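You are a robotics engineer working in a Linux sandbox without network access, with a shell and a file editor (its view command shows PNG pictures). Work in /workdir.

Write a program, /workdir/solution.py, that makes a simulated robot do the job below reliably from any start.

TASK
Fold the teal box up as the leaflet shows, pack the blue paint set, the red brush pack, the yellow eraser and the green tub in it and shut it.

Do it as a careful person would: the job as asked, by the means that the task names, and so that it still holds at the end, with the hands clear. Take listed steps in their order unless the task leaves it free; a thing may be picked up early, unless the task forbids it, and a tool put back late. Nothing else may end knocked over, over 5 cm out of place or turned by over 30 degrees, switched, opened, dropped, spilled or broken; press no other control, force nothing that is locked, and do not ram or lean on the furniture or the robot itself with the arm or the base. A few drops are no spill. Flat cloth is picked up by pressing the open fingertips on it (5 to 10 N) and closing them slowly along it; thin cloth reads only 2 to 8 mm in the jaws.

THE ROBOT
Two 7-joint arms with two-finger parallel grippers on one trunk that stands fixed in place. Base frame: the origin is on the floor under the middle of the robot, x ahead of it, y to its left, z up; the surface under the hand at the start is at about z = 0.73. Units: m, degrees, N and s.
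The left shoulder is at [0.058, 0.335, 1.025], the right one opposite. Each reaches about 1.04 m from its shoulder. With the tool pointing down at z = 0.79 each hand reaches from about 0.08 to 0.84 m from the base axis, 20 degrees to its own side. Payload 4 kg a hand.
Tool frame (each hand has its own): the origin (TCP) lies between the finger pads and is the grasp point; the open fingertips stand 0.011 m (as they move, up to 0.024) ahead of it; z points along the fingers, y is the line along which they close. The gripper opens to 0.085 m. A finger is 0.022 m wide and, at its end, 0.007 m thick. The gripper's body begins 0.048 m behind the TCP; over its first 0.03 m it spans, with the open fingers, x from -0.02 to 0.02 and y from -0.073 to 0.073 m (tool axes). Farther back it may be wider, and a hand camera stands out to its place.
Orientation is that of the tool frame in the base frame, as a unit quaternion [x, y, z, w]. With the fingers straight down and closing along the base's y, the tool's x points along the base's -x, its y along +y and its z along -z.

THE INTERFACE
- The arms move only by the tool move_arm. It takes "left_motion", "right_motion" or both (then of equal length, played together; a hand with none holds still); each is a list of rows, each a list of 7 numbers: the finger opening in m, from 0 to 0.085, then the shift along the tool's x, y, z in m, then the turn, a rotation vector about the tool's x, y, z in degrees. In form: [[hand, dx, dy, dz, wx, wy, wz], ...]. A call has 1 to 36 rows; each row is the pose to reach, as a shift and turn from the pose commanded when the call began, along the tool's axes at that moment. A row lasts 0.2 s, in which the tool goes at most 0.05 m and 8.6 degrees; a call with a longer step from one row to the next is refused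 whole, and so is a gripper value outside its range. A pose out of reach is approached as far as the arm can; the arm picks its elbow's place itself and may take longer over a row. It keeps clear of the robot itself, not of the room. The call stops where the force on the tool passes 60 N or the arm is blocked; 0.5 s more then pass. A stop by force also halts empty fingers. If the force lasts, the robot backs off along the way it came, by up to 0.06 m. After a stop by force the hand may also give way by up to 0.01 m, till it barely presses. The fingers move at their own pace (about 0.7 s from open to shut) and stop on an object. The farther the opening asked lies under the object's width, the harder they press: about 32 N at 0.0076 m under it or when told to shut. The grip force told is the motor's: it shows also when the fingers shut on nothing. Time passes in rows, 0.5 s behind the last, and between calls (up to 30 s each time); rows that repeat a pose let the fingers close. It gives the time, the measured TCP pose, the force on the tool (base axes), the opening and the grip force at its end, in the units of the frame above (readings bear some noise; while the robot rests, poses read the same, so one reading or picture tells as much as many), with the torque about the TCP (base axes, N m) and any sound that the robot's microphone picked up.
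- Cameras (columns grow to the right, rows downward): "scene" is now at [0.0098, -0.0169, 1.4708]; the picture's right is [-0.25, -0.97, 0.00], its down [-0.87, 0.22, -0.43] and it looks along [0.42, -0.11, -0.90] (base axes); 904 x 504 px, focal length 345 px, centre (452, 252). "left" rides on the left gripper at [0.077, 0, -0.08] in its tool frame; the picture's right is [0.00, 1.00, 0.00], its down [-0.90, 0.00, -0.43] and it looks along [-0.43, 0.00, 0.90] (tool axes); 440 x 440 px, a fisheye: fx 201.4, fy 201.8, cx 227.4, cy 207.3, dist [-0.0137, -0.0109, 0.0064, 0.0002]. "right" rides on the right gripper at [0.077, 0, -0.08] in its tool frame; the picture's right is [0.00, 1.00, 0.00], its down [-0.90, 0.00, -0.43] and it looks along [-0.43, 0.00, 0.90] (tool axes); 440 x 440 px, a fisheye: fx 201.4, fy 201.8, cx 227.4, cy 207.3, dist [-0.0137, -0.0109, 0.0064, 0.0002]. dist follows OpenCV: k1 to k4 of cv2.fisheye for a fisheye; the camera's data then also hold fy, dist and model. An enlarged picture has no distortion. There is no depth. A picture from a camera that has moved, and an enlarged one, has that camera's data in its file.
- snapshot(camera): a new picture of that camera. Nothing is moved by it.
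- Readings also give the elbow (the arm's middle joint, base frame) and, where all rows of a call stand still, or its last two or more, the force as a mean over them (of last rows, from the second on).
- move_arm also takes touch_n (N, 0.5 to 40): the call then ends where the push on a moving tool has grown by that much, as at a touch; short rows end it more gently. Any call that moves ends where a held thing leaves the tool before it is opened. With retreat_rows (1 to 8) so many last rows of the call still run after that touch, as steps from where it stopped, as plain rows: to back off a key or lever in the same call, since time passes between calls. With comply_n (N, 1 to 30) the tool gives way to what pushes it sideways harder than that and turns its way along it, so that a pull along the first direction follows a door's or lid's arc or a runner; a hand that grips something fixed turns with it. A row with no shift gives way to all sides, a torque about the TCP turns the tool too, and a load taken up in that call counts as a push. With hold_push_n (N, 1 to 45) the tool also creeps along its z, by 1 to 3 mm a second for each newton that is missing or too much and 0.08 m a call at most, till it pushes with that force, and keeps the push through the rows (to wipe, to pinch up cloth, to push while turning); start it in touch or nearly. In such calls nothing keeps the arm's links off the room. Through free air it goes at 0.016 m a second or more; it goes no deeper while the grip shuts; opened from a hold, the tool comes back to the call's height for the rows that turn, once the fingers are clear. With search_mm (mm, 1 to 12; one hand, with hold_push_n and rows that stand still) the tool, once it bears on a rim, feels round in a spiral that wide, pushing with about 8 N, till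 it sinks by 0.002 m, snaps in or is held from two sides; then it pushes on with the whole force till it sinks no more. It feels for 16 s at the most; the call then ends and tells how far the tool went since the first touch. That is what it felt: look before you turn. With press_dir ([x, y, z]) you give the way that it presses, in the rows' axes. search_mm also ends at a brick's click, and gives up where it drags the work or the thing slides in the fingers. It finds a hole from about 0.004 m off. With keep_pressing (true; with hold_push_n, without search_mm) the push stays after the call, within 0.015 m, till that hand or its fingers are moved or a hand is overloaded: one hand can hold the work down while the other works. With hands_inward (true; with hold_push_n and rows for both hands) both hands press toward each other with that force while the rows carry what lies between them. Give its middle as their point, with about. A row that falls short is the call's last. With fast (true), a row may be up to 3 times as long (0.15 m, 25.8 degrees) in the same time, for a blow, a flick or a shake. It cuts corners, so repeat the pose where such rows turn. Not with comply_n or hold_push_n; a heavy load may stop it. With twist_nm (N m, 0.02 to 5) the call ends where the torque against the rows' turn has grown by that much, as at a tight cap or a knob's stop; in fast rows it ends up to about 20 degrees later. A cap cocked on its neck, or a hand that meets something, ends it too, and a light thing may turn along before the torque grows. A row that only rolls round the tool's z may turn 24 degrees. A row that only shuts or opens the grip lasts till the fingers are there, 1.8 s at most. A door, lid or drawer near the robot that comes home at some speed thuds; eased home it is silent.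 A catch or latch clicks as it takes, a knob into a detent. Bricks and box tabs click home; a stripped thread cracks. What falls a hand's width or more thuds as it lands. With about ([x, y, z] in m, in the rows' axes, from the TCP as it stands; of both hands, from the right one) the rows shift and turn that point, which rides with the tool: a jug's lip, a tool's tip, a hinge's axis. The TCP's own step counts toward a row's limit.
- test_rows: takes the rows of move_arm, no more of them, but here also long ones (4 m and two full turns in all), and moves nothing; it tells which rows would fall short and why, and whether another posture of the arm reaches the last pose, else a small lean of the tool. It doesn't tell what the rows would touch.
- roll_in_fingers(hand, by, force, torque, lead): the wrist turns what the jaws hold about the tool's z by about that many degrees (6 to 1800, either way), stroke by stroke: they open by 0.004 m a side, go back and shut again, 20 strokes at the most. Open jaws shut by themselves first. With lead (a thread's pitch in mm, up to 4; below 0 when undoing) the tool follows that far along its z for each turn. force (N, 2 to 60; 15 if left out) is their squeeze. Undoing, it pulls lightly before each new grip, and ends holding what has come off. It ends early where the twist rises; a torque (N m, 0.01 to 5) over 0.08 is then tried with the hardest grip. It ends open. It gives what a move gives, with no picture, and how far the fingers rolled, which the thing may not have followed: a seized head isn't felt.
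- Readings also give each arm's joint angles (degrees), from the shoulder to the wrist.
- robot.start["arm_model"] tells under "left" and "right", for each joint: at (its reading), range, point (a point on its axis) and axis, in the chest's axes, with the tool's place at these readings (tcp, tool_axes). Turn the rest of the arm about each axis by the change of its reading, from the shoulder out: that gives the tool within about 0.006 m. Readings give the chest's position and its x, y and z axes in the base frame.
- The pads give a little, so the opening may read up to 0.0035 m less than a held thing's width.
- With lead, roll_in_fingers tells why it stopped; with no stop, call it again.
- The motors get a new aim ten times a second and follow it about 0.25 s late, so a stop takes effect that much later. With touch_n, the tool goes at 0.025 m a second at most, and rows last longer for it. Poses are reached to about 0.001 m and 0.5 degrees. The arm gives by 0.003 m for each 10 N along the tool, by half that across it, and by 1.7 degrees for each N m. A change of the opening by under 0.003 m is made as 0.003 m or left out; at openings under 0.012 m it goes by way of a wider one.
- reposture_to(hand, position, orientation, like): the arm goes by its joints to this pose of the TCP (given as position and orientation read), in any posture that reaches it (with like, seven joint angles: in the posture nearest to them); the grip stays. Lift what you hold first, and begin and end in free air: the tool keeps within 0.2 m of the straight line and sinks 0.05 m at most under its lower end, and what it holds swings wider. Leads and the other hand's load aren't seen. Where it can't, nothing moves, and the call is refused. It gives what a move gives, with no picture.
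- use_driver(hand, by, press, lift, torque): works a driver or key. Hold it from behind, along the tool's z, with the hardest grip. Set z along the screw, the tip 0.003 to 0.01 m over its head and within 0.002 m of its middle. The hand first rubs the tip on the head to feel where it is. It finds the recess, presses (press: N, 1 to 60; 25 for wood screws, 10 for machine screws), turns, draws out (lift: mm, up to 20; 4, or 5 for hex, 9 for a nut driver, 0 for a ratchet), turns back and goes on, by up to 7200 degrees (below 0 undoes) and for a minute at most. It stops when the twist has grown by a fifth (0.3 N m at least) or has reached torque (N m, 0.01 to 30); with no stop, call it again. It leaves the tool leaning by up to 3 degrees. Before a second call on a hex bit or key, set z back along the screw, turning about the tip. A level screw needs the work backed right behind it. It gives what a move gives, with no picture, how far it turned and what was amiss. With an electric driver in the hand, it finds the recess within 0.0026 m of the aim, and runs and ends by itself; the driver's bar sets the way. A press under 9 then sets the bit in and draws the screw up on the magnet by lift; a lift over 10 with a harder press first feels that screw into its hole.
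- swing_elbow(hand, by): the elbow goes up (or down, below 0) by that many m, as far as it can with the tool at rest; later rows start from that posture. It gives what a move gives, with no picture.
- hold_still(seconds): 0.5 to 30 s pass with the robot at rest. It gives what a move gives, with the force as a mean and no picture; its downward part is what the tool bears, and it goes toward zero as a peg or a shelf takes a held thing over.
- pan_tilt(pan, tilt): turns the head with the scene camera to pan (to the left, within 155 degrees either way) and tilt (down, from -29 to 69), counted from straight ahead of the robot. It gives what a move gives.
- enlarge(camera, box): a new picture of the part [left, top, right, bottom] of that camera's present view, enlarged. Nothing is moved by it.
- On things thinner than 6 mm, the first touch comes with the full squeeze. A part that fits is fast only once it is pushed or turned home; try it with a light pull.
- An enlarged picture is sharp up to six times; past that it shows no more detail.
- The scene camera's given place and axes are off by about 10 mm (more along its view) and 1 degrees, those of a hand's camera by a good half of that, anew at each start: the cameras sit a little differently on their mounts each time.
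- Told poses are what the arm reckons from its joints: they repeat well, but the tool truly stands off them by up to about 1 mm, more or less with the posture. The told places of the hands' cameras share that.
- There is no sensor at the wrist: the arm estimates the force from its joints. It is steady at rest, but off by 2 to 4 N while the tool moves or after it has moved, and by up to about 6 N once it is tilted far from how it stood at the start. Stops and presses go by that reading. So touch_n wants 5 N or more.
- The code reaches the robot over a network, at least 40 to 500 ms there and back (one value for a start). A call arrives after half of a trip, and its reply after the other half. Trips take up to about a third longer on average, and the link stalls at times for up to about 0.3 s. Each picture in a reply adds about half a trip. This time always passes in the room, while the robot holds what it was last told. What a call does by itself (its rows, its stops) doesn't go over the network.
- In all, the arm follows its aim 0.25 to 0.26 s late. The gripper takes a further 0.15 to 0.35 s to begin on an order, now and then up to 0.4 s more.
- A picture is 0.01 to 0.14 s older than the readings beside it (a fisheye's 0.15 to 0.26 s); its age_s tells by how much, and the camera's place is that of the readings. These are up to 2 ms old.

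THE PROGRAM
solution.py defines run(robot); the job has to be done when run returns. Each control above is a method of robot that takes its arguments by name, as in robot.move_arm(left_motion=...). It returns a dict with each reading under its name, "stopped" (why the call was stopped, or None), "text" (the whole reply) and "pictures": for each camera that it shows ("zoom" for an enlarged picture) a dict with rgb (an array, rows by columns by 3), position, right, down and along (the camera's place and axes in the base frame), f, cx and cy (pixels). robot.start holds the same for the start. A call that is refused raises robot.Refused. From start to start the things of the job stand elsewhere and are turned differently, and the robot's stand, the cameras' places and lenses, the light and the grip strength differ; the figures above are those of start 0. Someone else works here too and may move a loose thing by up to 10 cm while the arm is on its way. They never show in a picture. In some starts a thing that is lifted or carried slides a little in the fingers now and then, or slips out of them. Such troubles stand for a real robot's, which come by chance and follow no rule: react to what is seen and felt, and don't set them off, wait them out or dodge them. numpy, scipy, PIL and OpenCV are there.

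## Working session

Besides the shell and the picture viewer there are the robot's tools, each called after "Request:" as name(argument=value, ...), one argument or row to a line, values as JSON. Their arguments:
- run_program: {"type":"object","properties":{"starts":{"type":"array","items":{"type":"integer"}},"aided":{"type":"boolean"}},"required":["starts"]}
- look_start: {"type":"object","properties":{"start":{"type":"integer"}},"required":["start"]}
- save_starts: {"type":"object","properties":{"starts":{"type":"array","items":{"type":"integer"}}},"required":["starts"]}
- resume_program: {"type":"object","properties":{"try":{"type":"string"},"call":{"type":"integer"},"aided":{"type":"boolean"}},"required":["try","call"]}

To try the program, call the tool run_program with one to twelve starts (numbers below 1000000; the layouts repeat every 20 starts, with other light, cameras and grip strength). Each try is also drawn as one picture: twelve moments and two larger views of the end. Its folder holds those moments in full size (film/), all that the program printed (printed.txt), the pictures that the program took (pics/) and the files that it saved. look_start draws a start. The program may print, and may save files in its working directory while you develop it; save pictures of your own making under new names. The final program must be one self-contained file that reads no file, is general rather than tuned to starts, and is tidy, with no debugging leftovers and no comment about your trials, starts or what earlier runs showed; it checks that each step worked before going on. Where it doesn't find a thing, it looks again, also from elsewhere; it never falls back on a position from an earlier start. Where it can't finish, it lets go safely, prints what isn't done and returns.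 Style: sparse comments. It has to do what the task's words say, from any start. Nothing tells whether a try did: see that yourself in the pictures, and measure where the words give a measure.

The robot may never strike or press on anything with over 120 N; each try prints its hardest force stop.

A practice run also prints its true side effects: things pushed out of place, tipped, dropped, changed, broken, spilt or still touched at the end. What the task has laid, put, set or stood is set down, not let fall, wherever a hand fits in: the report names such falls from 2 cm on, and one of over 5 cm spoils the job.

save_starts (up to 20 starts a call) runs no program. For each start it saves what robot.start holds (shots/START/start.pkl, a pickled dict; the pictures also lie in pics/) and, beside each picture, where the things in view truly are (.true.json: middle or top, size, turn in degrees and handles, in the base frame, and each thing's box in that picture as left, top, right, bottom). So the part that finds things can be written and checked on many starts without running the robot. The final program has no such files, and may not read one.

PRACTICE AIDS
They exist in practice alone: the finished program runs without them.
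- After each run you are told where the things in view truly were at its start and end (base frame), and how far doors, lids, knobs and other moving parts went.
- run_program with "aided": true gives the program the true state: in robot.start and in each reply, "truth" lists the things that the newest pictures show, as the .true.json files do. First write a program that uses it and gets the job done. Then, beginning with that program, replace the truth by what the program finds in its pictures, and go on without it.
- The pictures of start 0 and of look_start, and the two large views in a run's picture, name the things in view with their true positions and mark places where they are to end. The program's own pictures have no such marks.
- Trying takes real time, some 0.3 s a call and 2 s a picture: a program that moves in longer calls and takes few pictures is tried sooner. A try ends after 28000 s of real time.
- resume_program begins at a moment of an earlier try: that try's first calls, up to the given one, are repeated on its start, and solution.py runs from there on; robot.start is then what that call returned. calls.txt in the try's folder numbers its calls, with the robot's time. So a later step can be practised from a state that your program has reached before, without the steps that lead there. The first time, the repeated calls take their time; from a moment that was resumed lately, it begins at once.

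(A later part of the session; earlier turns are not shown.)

Request:
run_program(
  starts=[102,104,106,107,108,109,112],
)

```text
start 102: the program ran to its end; ended at 778 s after 347 calls; force stops 0; side effects: none; picture: runs/071_start102/film.png
truly, at the start (base frame, m): teal box middle [0.481, -0.108, 0.731], turned -171.0 degrees; blue paint set middle [0.541, 0.208, 0.752], turned -108.0 degrees; teal box inside top [0.482, -0.11, 0.733], turned -171.0 degrees; red brush pack middle [0.625, 0.181, 0.751], turned -108.0 degrees; yellow eraser middle [0.462, 0.278, 0.751], turned -108.0 degrees; green tub middle [0.436, 0.198, 0.76], turned -108.0 degrees; starter goods board middle [0.53, 0.211, 0.736], turned -108.0 degrees; teal box front wall middle [0.464, 0.003, 0.731], turned to -0.0 degrees (shut 90.0, open 0.0); teal box right side middle [0.376, -0.125, 0.731], turned to -0.0 degrees (shut 90.0, open 0.0); teal box wall top middle [0.46, 0.031, 0.731], turned to -0.0 degrees (shut 90.0, open 0.0); teal box right front ear middle [0.358, -0.014, 0.731], turned to -0.0 degrees (shut 90.0, open 0.0); teal box left side middle [0.587, -0.091, 0.731], turned to -0.0 degrees (shut 90.0, open 0.0); teal box inner wall middle [0.455, 0.06, 0.731], turned to -0.0 degrees (shut 90.0, open 0.0); teal box back wall middle [0.499, -0.219, 0.731], turned to -0.0 degrees (shut 90.0, open 0.0); teal box left front ear middle [0.57, 0.02, 0.731], turned to -0.0 degrees (shut 90.0, open 0.0); teal box right back ear middle [0.393, -0.235, 0.731], turned to 0.0 degrees (shut 90.0, open 0.0)
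truly, at the end (base frame, m): teal box middle [0.459, -0.192, 0.731], turned 178.0 degrees; blue paint set middle [0.463, -0.196, 0.743], turned 178.0 degrees; teal box inside top [0.459, -0.194, 0.733], turned 178.0 degrees; red brush pack middle [0.46, -0.251, 0.742], turned 178.0 degrees; yellow eraser middle [0.433, -0.143, 0.742], turned 178.0 degrees; green tub middle [0.49, -0.147, 0.751], turned -107.0 degrees; teal box wall top middle [0.461, -0.109, 0.783], turned to 90.2 degrees (shut 90.0, open 0.0); teal box front wall middle [0.461, -0.105, 0.757], turned to 89.4 degrees (shut 90.0, open 0.0); teal box inner wall middle [0.461, -0.112, 0.757], turned to 89.0 degrees (shut 90.0, open 0.0); teal box lid flap middle [0.461, -0.116, 0.758], turned to 88.4 degrees (shut 90.0, open 0.0); teal box right front ear middle [0.409, -0.107, 0.757], turned to 89.6 degrees (shut 90.0, open 0.0); teal box back wall middle [0.456, -0.279, 0.757], turned to 89.5 degrees (shut 90.0, open 0.0); teal box left back ear middle [0.51, -0.277, 0.757], turned to 89.6 degrees (shut 90.0, open 0.0); teal box right back ear middle [0.403, -0.274, 0.757], turned to 89.6 degrees (shut 90.0, open 0.0); teal box lid middle [0.459, -0.197, 0.781], turned to 91.7 degrees (shut 90.0, open 0.0); teal box left lid wing middle [0.536, -0.197, 0.761], turned to 87.9 degrees (shut 90.0, open 0.0)
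truly, parts that move: teal box front wall turns from 90 (shut) to 0 (open) degrees: -0 at the start, -0.1 to 90.6 on the way, 89.4 at the end; teal box right side turns from 90 (shut) to 0 (open) degrees: -0 at the start, -0 to 147.9 on the way, 89.3 at the end; teal box wall top turns from 90 (shut) to 0 (open) degrees: -0 at the start, -1.6 to 96 on the way, 90.2 at the end; teal box right front ear turns from 90 (shut) to 0 (open) degrees: -0 at the start, -33.1 to 151.8 on the way, 89.6 at the end; teal box left side turns from 90 (shut) to 0 (open) degrees: -0 at the start, -0 to 147.4 on the way, 89.3 at the end; teal box inner wall turns from 90 (shut) to 0 (open) degrees: -0 at the start, -0 to 110 on the way, 89 at the end; teal box back wall turns from 90 (shut) to 0 (open) degrees: -0 at the start, -0.8 to 90.5 on the way, 89.5 at the end; teal box left front ear turns from 90 (shut) to 0 (open) degrees: -0 at the start, -30.5 to 149.9 on the way, 89.6 at the end
The box is folded, packed and shut.

start 104: the program ran to its end; ended at 838 s after 350 calls; force stops 0; side effects: none; picture: runs/071_start104/film.png
truly, at the start (base frame, m): teal box middle [0.392, -0.167, 0.731], turned 170.0 degrees; blue paint set middle [0.419, 0.258, 0.752], turned -42.0 degrees; teal box inside top [0.392, -0.169, 0.733], turned 170.0 degrees; red brush pack middle [0.478, 0.323, 0.751], turned -42.0 degrees; yellow eraser middle [0.323, 0.214, 0.751], turned -42.0 degrees; green tub middle [0.385, 0.157, 0.76], turned -42.0 degrees; starter goods board middle [0.411, 0.249, 0.736], turned -42.0 degrees; teal box front wall middle [0.411, -0.056, 0.731], turned to -0.0 degrees (shut 90.0, open 0.0); teal box wall top middle [0.416, -0.028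, 0.731], turned to -0.0 degrees (shut 90.0, open 0.0); teal box left front ear middle [0.517, -0.075, 0.731], turned to -0.0 degrees (shut 90.0, open 0.0); teal box inner wall middle [0.421, 0.0, 0.731], turned to -0.0 degrees (shut 90.0, open 0.0); teal box left side middle [0.497, -0.186, 0.731], turned to -0.0 degrees (shut 90.0, open 0.0); teal box right front ear middle [0.306, -0.037, 0.731], turned to -0.0 degrees (shut 90.0, open 0.0); starter box leaflet middle [0.669, -0.229, 0.863], turned -88.0 degrees; teal box right side middle [0.286, -0.148, 0.731], turned to -0.0 degrees (shut 90.0, open 0.0); teal box back wall middle [0.372, -0.277, 0.731], turned to -0.0 degrees (shut 90.0, open 0.0)
truly, at the end (base frame, m): teal box middle [0.388, -0.133, 0.731], turned -170.0 degrees; blue paint set middle [0.388, -0.136, 0.743], turned 10.0 degrees; teal box inside top [0.388, -0.134, 0.733], turned -170.0 degrees; red brush pack middle [0.399, -0.191, 0.742], turned 10.0 degrees; yellow eraser middle [0.352, -0.092, 0.742], turned 10.0 degrees; green tub middle [0.408, -0.083, 0.751], turned -38.0 degrees; teal box wall top middle [0.373, -0.051, 0.782], turned to 93.5 degrees (shut 90.0, open 0.0); teal box front wall middle [0.372, -0.047, 0.757], turned to 89.5 degrees (shut 90.0, open 0.0); teal box inner wall middle [0.373, -0.054, 0.757], turned to 85.7 degrees (shut 90.0, open 0.0); teal box lid flap middle [0.374, -0.058, 0.756], turned to 87.2 degrees (shut 90.0, open 0.0); teal box back wall middle [0.404, -0.218, 0.757], turned to 89.0 degrees (shut 90.0, open 0.0); teal box left back ear middle [0.455, -0.205, 0.757], turned to 89.8 degrees (shut 90.0, open 0.0); teal box right back ear middle [0.351, -0.224, 0.757], turned to 89.8 degrees (shut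 90.0, open 0.0); teal box lid middle [0.389, -0.139, 0.78], turned to 92.8 degrees (shut 90.0, open 0.0); teal box left lid wing middle [0.465, -0.122, 0.76], turned to 88.0 degrees (shut 90.0, open 0.0); teal box right lid wing middle [0.312, -0.15, 0.76], turned to 88.0 degrees (shut 90.0, open 0.0)
truly, parts that move: teal box front wall turns from 90 (shut) to 0 (open) degrees: -0 at the start, -0.1 to 90.7 on the way, 89.5 at the end; teal box wall top turns from 90 (shut) to 0 (open) degrees: -0 at the start, -1.6 to 93.6 on the way, 93.5 at the end; teal box left front ear turns from 90 (shut) to 0 (open) degrees: -0 at the start, -28 to 151 on the way, 89.6 at the end; teal box inner wall turns from 90 (shut) to 0 (open) degrees: -0 at the start, -0 to 109.4 on the way, 85.7 at the end; teal box left side turns from 90 (shut) to 0 (open) degrees: -0 at the start, -0 to 146.8 on the way, 89.7 at the end; teal box right front ear turns from 90 (shut) to 0 (open) degrees: -0 at the start, -31.8 to 151 on the way, 89.6 at the end; teal box right side turns from 90 (shut) to 0 (open) degrees: -0 at the start, -0 to 147.6 on the way, 89.8 at the end; teal box back wall turns from 90 (shut) to 0 (open) degrees: -0 at the start, -0.8 to 90.5 on the way, 89 at the end
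The box is folded, packed and shut.

start 106: the program ran to its end; ended at 878 s after 352 calls; force stops 0; side effects: none; picture: runs/071_start106/film.png
truly, at the start (base frame, m): teal box middle [0.444, -0.288, 0.731], turned 157.0 degrees; blue paint set middle [0.425, 0.16, 0.752], turned -150.0 degrees; teal box inside top [0.443, -0.289, 0.733], turned 157.0 degrees; red brush pack middle [0.469, 0.084, 0.751], turned -150.0 degrees; yellow eraser middle [0.413, 0.265, 0.751], turned -150.0 degrees; green tub middle [0.34, 0.223, 0.76], turned -150.0 degrees; teal box front wall middle [0.488, -0.184, 0.731], turned to -0.0 degrees (shut 90.0, open 0.0); teal box wall top middle [0.5, -0.158, 0.731], turned to -0.0 degrees (shut 90.0, open 0.0); teal box inner wall middle [0.511, -0.132, 0.731], turned to -0.0 degrees (shut 90.0, open 0.0); teal box left front ear middle [0.587, -0.227, 0.731], turned to -0.0 degrees (shut 90.0, open 0.0); teal box right front ear middle [0.39, -0.142, 0.731], turned to -0.0 degrees (shut 90.0, open 0.0); teal box left side middle [0.542, -0.33, 0.731], turned to -0.0 degrees (shut 90.0, open 0.0); teal box right side middle [0.346, -0.245, 0.731], turned to -0.0 degrees (shut 90.0, open 0.0); starter goods board middle [0.419, 0.17, 0.736], turned -150.0 degrees; starter box leaflet middle [0.763, -0.068, 0.863], turned -82.0 degrees; teal box back wall middle [0.399, -0.391, 0.731], turned to -0.0 degrees (shut 90.0, open 0.0)
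truly, at the end (base frame, m): teal box middle [0.458, -0.21, 0.731], turned 178.0 degrees; blue paint set middle [0.46, -0.214, 0.743], turned 177.0 degrees; teal box inside top [0.458, -0.212, 0.733], turned 178.0 degrees; red brush pack middle [0.458, -0.269, 0.742], turned 178.0 degrees; yellow eraser middle [0.433, -0.164, 0.742], turned 177.0 degrees; green tub middle [0.488, -0.165, 0.751], turned -152.0 degrees; teal box wall top middle [0.461, -0.127, 0.782], turned to 90.8 degrees (shut 90.0, open 0.0); teal box front wall middle [0.461, -0.123, 0.757], turned to 89.4 degrees (shut 90.0, open 0.0); teal box inner wall middle [0.461, -0.13, 0.757], turned to 88.4 degrees (shut 90.0, open 0.0); teal box lid flap middle [0.461, -0.134, 0.758], turned to 87.3 degrees (shut 90.0, open 0.0); teal box right front ear middle [0.409, -0.125, 0.757], turned to 89.6 degrees (shut 90.0, open 0.0); teal box back wall middle [0.455, -0.297, 0.757], turned to 88.7 degrees (shut 90.0, open 0.0); teal box left back ear middle [0.508, -0.295, 0.757], turned to 89.5 degrees (shut 90.0, open 0.0); teal box right back ear middle [0.402, -0.291, 0.757], turned to 89.5 degrees (shut 90.0, open 0.0); teal box lid middle [0.458, -0.216, 0.781], turned to 92.6 degrees (shut 90.0, open 0.0); teal box right lid wing middle [0.38, -0.21, 0.761], turned to 87.9 degrees (shut 90.0, open 0.0)
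truly, parts that move: teal box front wall turns from 90 (shut) to 0 (open) degrees: -0 at the start, -0.1 to 90.7 on the way, 89.4 at the end; teal box wall top turns from 90 (shut) to 0 (open) degrees: -0 at the start, -1.5 to 96 on the way, 90.8 at the end; teal box inner wall turns from 90 (shut) to 0 (open) degrees: -0 at the start, -0 to 105.2 on the way, 88.4 at the end; teal box left front ear turns from 90 (shut) to 0 (open) degrees: -0 at the start, -37.6 to 148.2 on the way, 89.6 at the end; teal box right front ear turns from 90 (shut) to 0 (open) degrees: -0 at the start, -27.9 to 156.2 on the way, 89.6 at the end; teal box left side turns from 90 (shut) to 0 (open) degrees: -0 at the start, -0 to 149 on the way, 89.3 at the end; teal box right side turns from 90 (shut) to 0 (open) degrees: -0 at the start, -0.1 to 146.5 on the way, 89.3 at the end; teal box back wall turns from 90 (shut) to 0 (open) degrees: -0 at the start, -0.9 to 90.5 on the way, 88.7 at the end
The box is folded, packed and shut.

start 107: the program ran to its end; ended at 750 s after 325 calls; force stops 0; side effects: none; picture: runs/071_start107/film.png
truly, at the start (base frame, m): teal box middle [0.497, -0.15, 0.731], turned -171.0 degrees; blue paint set middle [0.565, 0.235, 0.752], turned -163.0 degrees; teal box inside top [0.498, -0.152, 0.733], turned -171.0 degrees; red brush pack middle [0.591, 0.151, 0.751], turned -163.0 degrees; yellow eraser middle [0.576, 0.34, 0.751], turned -163.0 degrees; green tub middle [0.496, 0.315, 0.76], turned -163.0 degrees; starter goods board middle [0.561, 0.247, 0.736], turned -163.0 degrees; teal box left side middle [0.603, -0.133, 0.731], turned to -0.0 degrees (shut 90.0, open 0.0); teal box front wall middle [0.479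, -0.039, 0.731], turned to -0.0 degrees (shut 90.0, open 0.0); teal box left front ear middle [0.585, -0.022, 0.731], turned to -0.0 degrees (shut 90.0, open 0.0); teal box back wall middle [0.515, -0.261, 0.731], turned to -0.0 degrees (shut 90.0, open 0.0); teal box wall top middle [0.475, -0.011, 0.731], turned to -0.0 degrees (shut 90.0, open 0.0); teal box right side middle [0.391, -0.167, 0.731], turned to -0.0 degrees (shut 90.0, open 0.0); teal box left back ear middle [0.621, -0.243, 0.731], turned to 0.0 degrees (shut 90.0, open 0.0); teal box inner wall middle [0.47, 0.017, 0.731], turned to -0.0 degrees (shut 90.0, open 0.0); teal box right front ear middle [0.374, -0.056, 0.731], turned to -0.0 degrees (shut 90.0, open 0.0)
truly, at the end (base frame, m): teal box middle [0.459, -0.197, 0.731], turned 179.0 degrees; blue paint set middle [0.461, -0.203, 0.743], turned 178.0 degrees; teal box inside top [0.459, -0.199, 0.733], turned 179.0 degrees; red brush pack middle [0.458, -0.258, 0.742], turned 179.0 degrees; yellow eraser middle [0.43, -0.15, 0.742], turned 178.0 degrees; green tub middle [0.492, -0.152, 0.751], turned -170.0 degrees; teal box wall top middle [0.461, -0.114, 0.783], turned to 90.2 degrees (shut 90.0, open 0.0); teal box front wall middle [0.461, -0.11, 0.757], turned to 89.4 degrees (shut 90.0, open 0.0); teal box inner wall middle [0.461, -0.118, 0.757], turned to 89.0 degrees (shut 90.0, open 0.0); teal box lid flap middle [0.461, -0.121, 0.758], turned to 88.3 degrees (shut 90.0, open 0.0); teal box right front ear middle [0.408, -0.113, 0.757], turned to 89.6 degrees (shut 90.0, open 0.0); teal box back wall middle [0.457, -0.284, 0.757], turned to 89.5 degrees (shut 90.0, open 0.0); teal box left back ear middle [0.51, -0.282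, 0.757], turned to 89.9 degrees (shut 90.0, open 0.0); teal box right back ear middle [0.404, -0.279, 0.757], turned to 89.9 degrees (shut 90.0, open 0.0); teal box lid middle [0.459, -0.203, 0.781], turned to 91.8 degrees (shut 90.0, open 0.0); teal box right lid wing middle [0.381, -0.198, 0.761], turned to 88.1 degrees (shut 90.0, open 0.0)
truly, parts that move: teal box left side turns from 90 (shut) to 0 (open) degrees: -0 at the start, -0 to 146.9 on the way, 89.3 at the end; teal box front wall turns from 90 (shut) to 0 (open) degrees: -0 at the start, -0.1 to 90.9 on the way, 89.4 at the end; teal box left front ear turns from 90 (shut) to 0 (open) degrees: -0 at the start, -28.9 to 151.4 on the way, 89.6 at the end; teal box back wall turns from 90 (shut) to 0 (open) degrees: -0 at the start, -0.9 to 90.5 on the way, 89.5 at the end; teal box wall top turns from 90 (shut) to 0 (open) degrees: -0 at the start, -1.6 to 90.3 on the way, 90.2 at the end; teal box right side turns from 90 (shut) to 0 (open) degrees: -0 at the start, -0 to 146.9 on the way, 89.3 at the end; teal box left back ear turns from 90 (shut) to 0 (open) degrees: 0 at the start, -28.9 to 153.8 on the way, 89.9 at the end; teal box inner wall turns from 90 (shut) to 0 (open) degrees: -0 at the start, -0 to 106.4 on the way, 89 at the end
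The box is folded, packed and shut.

start 108: the program ran to its end; ended at 972 s after 358 calls; force stops 0; side effects: none; picture: runs/071_start108/film.png
truly, at the start (base frame, m): teal box middle [0.465, -0.171, 0.731], turned 164.0 degrees; blue paint set middle [0.382, 0.274, 0.752], turned 95.0 degrees; teal box inside top [0.465, -0.173, 0.733], turned 164.0 degrees; red brush pack middle [0.294, 0.266, 0.751], turned 95.0 degrees; yellow eraser middle [0.482, 0.241, 0.751], turned 95.0 degrees; green tub middle [0.475, 0.325, 0.76], turned 95.0 degrees; starter goods board middle [0.394, 0.275, 0.736], turned 95.0 degrees; teal box front wall middle [0.496, -0.063, 0.731], turned to -0.0 degrees (shut 90.0, open 0.0); teal box wall top middle [0.504, -0.036, 0.731], turned to -0.0 degrees (shut 90.0, open 0.0); teal box right front ear middle [0.394, -0.033, 0.731], turned to -0.0 degrees (shut 90.0, open 0.0); teal box right side middle [0.362, -0.142, 0.731], turned to -0.0 degrees (shut 90.0, open 0.0); teal box inner wall middle [0.512, -0.008, 0.731], turned to -0.0 degrees (shut 90.0, open 0.0); teal box left front ear middle [0.599, -0.093, 0.731], turned to -0.0 degrees (shut 90.0, open 0.0); teal box left side middle [0.568, -0.201, 0.731], turned to -0.0 degrees (shut 90.0, open 0.0); teal box back wall middle [0.434, -0.279, 0.731], turned to -0.0 degrees (shut 90.0, open 0.0); teal box right back ear middle [0.332, -0.249, 0.731], turned to 0.0 degrees (shut 90.0, open 0.0)
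truly, at the end (base frame, m): teal box middle [0.454, -0.198, 0.731], turned 180.0 degrees; blue paint set middle [0.45, -0.202, 0.743], turned 179.0 degrees; teal box inside top [0.454, -0.199, 0.733], turned 180.0 degrees; red brush pack middle [0.453, -0.257, 0.742], turned 1.0 degrees; yellow eraser middle [0.428, -0.154, 0.742], turned -1.0 degrees; green tub middle [0.484, -0.151, 0.751], turned 95.0 degrees; teal box wall top middle [0.454, -0.114, 0.783], turned to 89.5 degrees (shut 90.0, open 0.0); teal box front wall middle [0.454, -0.111, 0.757], turned to 89.4 degrees (shut 90.0, open 0.0); teal box inner wall middle [0.454, -0.118, 0.757], turned to 89.7 degrees (shut 90.0, open 0.0); teal box lid flap middle [0.454, -0.121, 0.757], turned to 88.8 degrees (shut 90.0, open 0.0); teal box right front ear middle [0.402, -0.114, 0.757], turned to 89.6 degrees (shut 90.0, open 0.0); teal box back wall middle [0.453, -0.284, 0.757], turned to 90.0 degrees (shut 90.0, open 0.0); teal box right back ear middle [0.4, -0.28, 0.757], turned to 91.0 degrees (shut 90.0, open 0.0); teal box left back ear middle [0.506, -0.281, 0.757], turned to 90.3 degrees (shut 90.0, open 0.0); teal box lid middle [0.454, -0.203, 0.78], turned to 91.4 degrees (shut 90.0, open 0.0); teal box right lid wing middle [0.376, -0.199, 0.761], turned to 87.9 degrees (shut 90.0, open 0.0)
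truly, parts that move: teal box front wall turns from 90 (shut) to 0 (open) degrees: -0 at the start, -0.1 to 90.9 on the way, 89.4 at the end; teal box wall top turns from 90 (shut) to 0 (open) degrees: -0 at the start, -2.5 to 93.1 on the way, 89.5 at the end; teal box right front ear turns from 90 (shut) to 0 (open) degrees: -0 at the start, -27.9 to 156.1 on the way, 89.6 at the end; teal box right side turns from 90 (shut) to 0 (open) degrees: -0 at the start, -0.1 to 146.7 on the way, 89.4 at the end; teal box inner wall turns from 90 (shut) to 0 (open) degrees: -0 at the start, -0 to 109.9 on the way, 89.7 at the end; teal box left front ear turns from 90 (shut) to 0 (open) degrees: -0 at the start, -42 to 149.6 on the way, 89.6 at the end; teal box left side turns from 90 (shut) to 0 (open) degrees: -0 at the start, -0.5 to 149.9 on the way, 89.1 at the end; teal box back wall turns from 90 (shut) to 0 (open) degrees: -0 at the start, -0.8 to 90.5 on the way, 90 at the end
The box is folded, packed and shut.

start 109: the program ran to its end; ended at 792 s after 358 calls; force stops 0; side effects: none; picture: runs/071_start109/film.png
truly, at the start (base frame, m): teal box middle [0.501, -0.201, 0.731], turned 143.0 degrees; blue paint set middle [0.526, 0.169, 0.752], turned 68.0 degrees; teal box inside top [0.5, -0.202, 0.733], turned 143.0 degrees; red brush pack middle [0.444, 0.202, 0.751], turned 68.0 degrees; yellow eraser middle [0.6, 0.094, 0.751], turned 68.0 degrees; green tub middle [0.632, 0.172, 0.76], turned 68.0 degrees; teal box right side middle [0.415, -0.136, 0.731], turned to 0.0 degrees (shut 90.0, open 0.0); teal box right front ear middle [0.483, -0.046, 0.731], turned to -0.0 degrees (shut 90.0, open 0.0); starter goods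 board middle [0.537, 0.165, 0.736], turned 68.0 degrees; teal box front wall middle [0.568, -0.111, 0.731], turned to -0.0 degrees (shut 90.0, open 0.0); teal box wall top middle [0.586, -0.088, 0.731], turned to -0.0 degrees (shut 90.0, open 0.0); teal box right back ear middle [0.348, -0.225, 0.731], turned to 0.0 degrees (shut 90.0, open 0.0); teal box inner wall middle [0.603, -0.065, 0.731], turned to -0.0 degrees (shut 90.0, open 0.0); teal box back wall middle [0.433, -0.29, 0.731], turned to -0.0 degrees (shut 90.0, open 0.0); teal box left side middle [0.586, -0.265, 0.731], turned to -0.0 degrees (shut 90.0, open 0.0); teal box left front ear middle [0.654, -0.175, 0.731], turned to -0.0 degrees (shut 90.0, open 0.0)
truly, at the end (base frame, m): teal box middle [0.45, -0.194, 0.731], turned 179.0 degrees; blue paint set middle [0.452, -0.196, 0.743], turned -2.0 degrees; teal box inside top [0.45, -0.195, 0.733], turned 179.0 degrees; red brush pack middle [0.45, -0.252, 0.742], turned -2.0 degrees; yellow eraser middle [0.423, -0.148, 0.742], turned -2.0 degrees; green tub middle [0.481, -0.15, 0.751], turned 63.0 degrees; teal box wall top middle [0.452, -0.11, 0.782], turned to 90.8 degrees (shut 90.0, open 0.0); teal box front wall middle [0.452, -0.107, 0.757], turned to 89.4 degrees (shut 90.0, open 0.0); teal box inner wall middle [0.452, -0.114, 0.757], turned to 88.4 degrees (shut 90.0, open 0.0); teal box lid flap middle [0.451, -0.118, 0.756], turned to 87.0 degrees (shut 90.0, open 0.0); teal box right front ear middle [0.399, -0.109, 0.757], turned to 89.6 degrees (shut 90.0, open 0.0); teal box back wall middle [0.448, -0.281, 0.757], turned to 88.8 degrees (shut 90.0, open 0.0); teal box left back ear middle [0.502, -0.278, 0.757], turned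 to 89.6 degrees (shut 90.0, open 0.0); teal box right back ear middle [0.395, -0.276, 0.757], turned to 89.6 degrees (shut 90.0, open 0.0); teal box lid middle [0.45, -0.2, 0.78], turned to 93.0 degrees (shut 90.0, open 0.0); starter goods board middle [0.537, 0.165, 0.736], turned 68.0 degrees
truly, parts that move: teal box right side turns from 90 (shut) to 0 (open) degrees: 0 at the start, 0 to 146.7 on the way, 89.6 at the end; teal box right front ear turns from 90 (shut) to 0 (open) degrees: -0 at the start, -27.9 to 148.7 on the way, 89.6 at the end; teal box front wall turns from 90 (shut) to 0 (open) degrees: -0 at the start, -0.1 to 90.6 on the way, 89.4 at the end; teal box wall top turns from 90 (shut) to 0 (open) degrees: -0 at the start, -1.5 to 92.3 on the way, 90.8 at the end; teal box right back ear turns from 90 (shut) to 0 (open) degrees: 0 at the start, -27.9 to 156.2 on the way, 89.6 at the end; teal box inner wall turns from 90 (shut) to 0 (open) degrees: -0 at the start, -0 to 109.8 on the way, 88.4 at the end; teal box back wall turns from 90 (shut) to 0 (open) degrees: -0 at the start, -0.8 to 90.5 on the way, 88.8 at the end; teal box left side turns from 90 (shut) to 0 (open) degrees: -0 at the start, -0 to 149 on the way, 89.8 at the end
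The box is folded, packed and shut.

start 112: the program ran to its end; ended at 793 s after 338 calls; force stops 0; side effects: none; picture: runs/071_start112/film.png
truly, at the start (base frame, m): teal box middle [0.511, -0.265, 0.731], turned -156.0 degrees; blue paint set middle [0.472, 0.223, 0.752], turned 3.0 degrees; teal box inside top [0.512, -0.267, 0.733], turned -156.0 degrees; red brush pack middle [0.468, 0.311, 0.751], turned 3.0 degrees; yellow eraser middle [0.435, 0.124, 0.751], turned 3.0 degrees; green tub middle [0.519, 0.128, 0.76], turned 3.0 degrees; teal box front wall middle [0.465, -0.163, 0.731], turned to -0.0 degrees (shut 90.0, open 0.0); teal box wall top middle [0.453, -0.137, 0.731], turned to -0.0 degrees (shut 90.0, open 0.0); teal box left front ear middle [0.562, -0.119, 0.731], turned to -0.0 degrees (shut 90.0, open 0.0); starter goods board middle [0.473, 0.211, 0.736], turned 3.0 degrees; teal box inner wall middle [0.441, -0.111, 0.731], turned to -0.0 degrees (shut 90.0, open 0.0); teal box left side middle [0.609, -0.221, 0.731], turned to -0.0 degrees (shut 90.0, open 0.0); teal box right front ear middle [0.367, -0.207, 0.731], turned to -0.0 degrees (shut 90.0, open 0.0); teal box right side middle [0.413, -0.31, 0.731], turned to -0.0 degrees (shut 90.0, open 0.0); starter box leaflet middle [0.788, -0.113, 0.863], turned -89.0 degrees; teal box back wall middle [0.557, -0.368, 0.731], turned to -0.0 degrees (shut 90.0, open 0.0)
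truly, at the end (base frame, m): teal box middle [0.462, -0.176, 0.731], turned 180.0 degrees; blue paint set middle [0.462, -0.179, 0.743], turned 0.0 degrees; teal box inside top [0.462, -0.178, 0.733], turned 180.0 degrees; red brush pack middle [0.46, -0.233, 0.742], turned -1.0 degrees; yellow eraser middle [0.435, -0.128, 0.742], turned -1.0 degrees; green tub middle [0.492, -0.131, 0.751], turned 7.0 degrees; teal box wall top middle [0.462, -0.093, 0.782], turned to 92.5 degrees (shut 90.0, open 0.0); teal box front wall middle [0.462, -0.089, 0.757], turned to 89.4 degrees (shut 90.0, open 0.0); teal box inner wall middle [0.462, -0.096, 0.757], turned to 86.7 degrees (shut 90.0, open 0.0); teal box lid flap middle [0.462, -0.1, 0.756], turned to 88.0 degrees (shut 90.0, open 0.0); teal box right front ear middle [0.41, -0.093, 0.757], turned to 89.6 degrees (shut 90.0, open 0.0); teal box lid middle [0.462, -0.181, 0.78], turned to 92.1 degrees (shut 90.0, open 0.0); teal box back wall middle [0.462, -0.263, 0.757], turned to 89.6 degrees (shut 90.0, open 0.0); teal box right back ear middle [0.409, -0.259, 0.757], turned to 90.0 degrees (shut 90.0, open 0.0); teal box left back ear middle [0.515, -0.26, 0.757], turned to 89.6 degrees (shut 90.0, open 0.0); teal box right lid wing middle [0.384, -0.179, 0.76], turned to 88.0 degrees (shut 90.0, open 0.0)
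truly, parts that move: teal box front wall turns from 90 (shut) to 0 (open) degrees: -0 at the start, -0.1 to 90.6 on the way, 89.4 at the end; teal box wall top turns from 90 (shut) to 0 (open) degrees: -0 at the start, -1.6 to 92.7 on the way, 92.5 at the end; teal box left front ear turns from 90 (shut) to 0 (open) degrees: -0 at the start, -30.7 to 149.3 on the way, 89.6 at the end; teal box inner wall turns from 90 (shut) to 0 (open) degrees: -0 at the start, -0 to 100.1 on the way, 86.7 at the end; teal box left side turns from 90 (shut) to 0 (open) degrees: -0 at the start, -0 to 147.5 on the way, 89.4 at the end; teal box right front ear turns from 90 (shut) to 0 (open) degrees: -0 at the start, -32.9 to 151.6 on the way, 89.6 at the end; teal box right side turns from 90 (shut) to 0 (open) degrees: -0 at the start, -0 to 147.9 on the way, 89.8 at the end; teal box back wall turns from 90 (shut) to 0 (open) degrees: -0 at the start, -0 to 90.5 on the way, 89.6 at the end
The box is folded, packed and shut.
```

```bash
cd /workdir; cmp solution.py tmp/final_a.py && echo "solution.py = final_a"; ls -d runs/07*; cat runs/07*/printed.txt | sort | uniq -c
```

```text
solution.py = final_a
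runs/070_start100
runs/070_start101
runs/070_start103
runs/070_start105
runs/070_start110
runs/070_start111
runs/071_start102
runs/071_start104
runs/071_start106
runs/071_start107
runs/071_start108
runs/071_start109
runs/071_start112
     13 The box is folded, packed and shut.
      1 Trouble: shutting the lid
```

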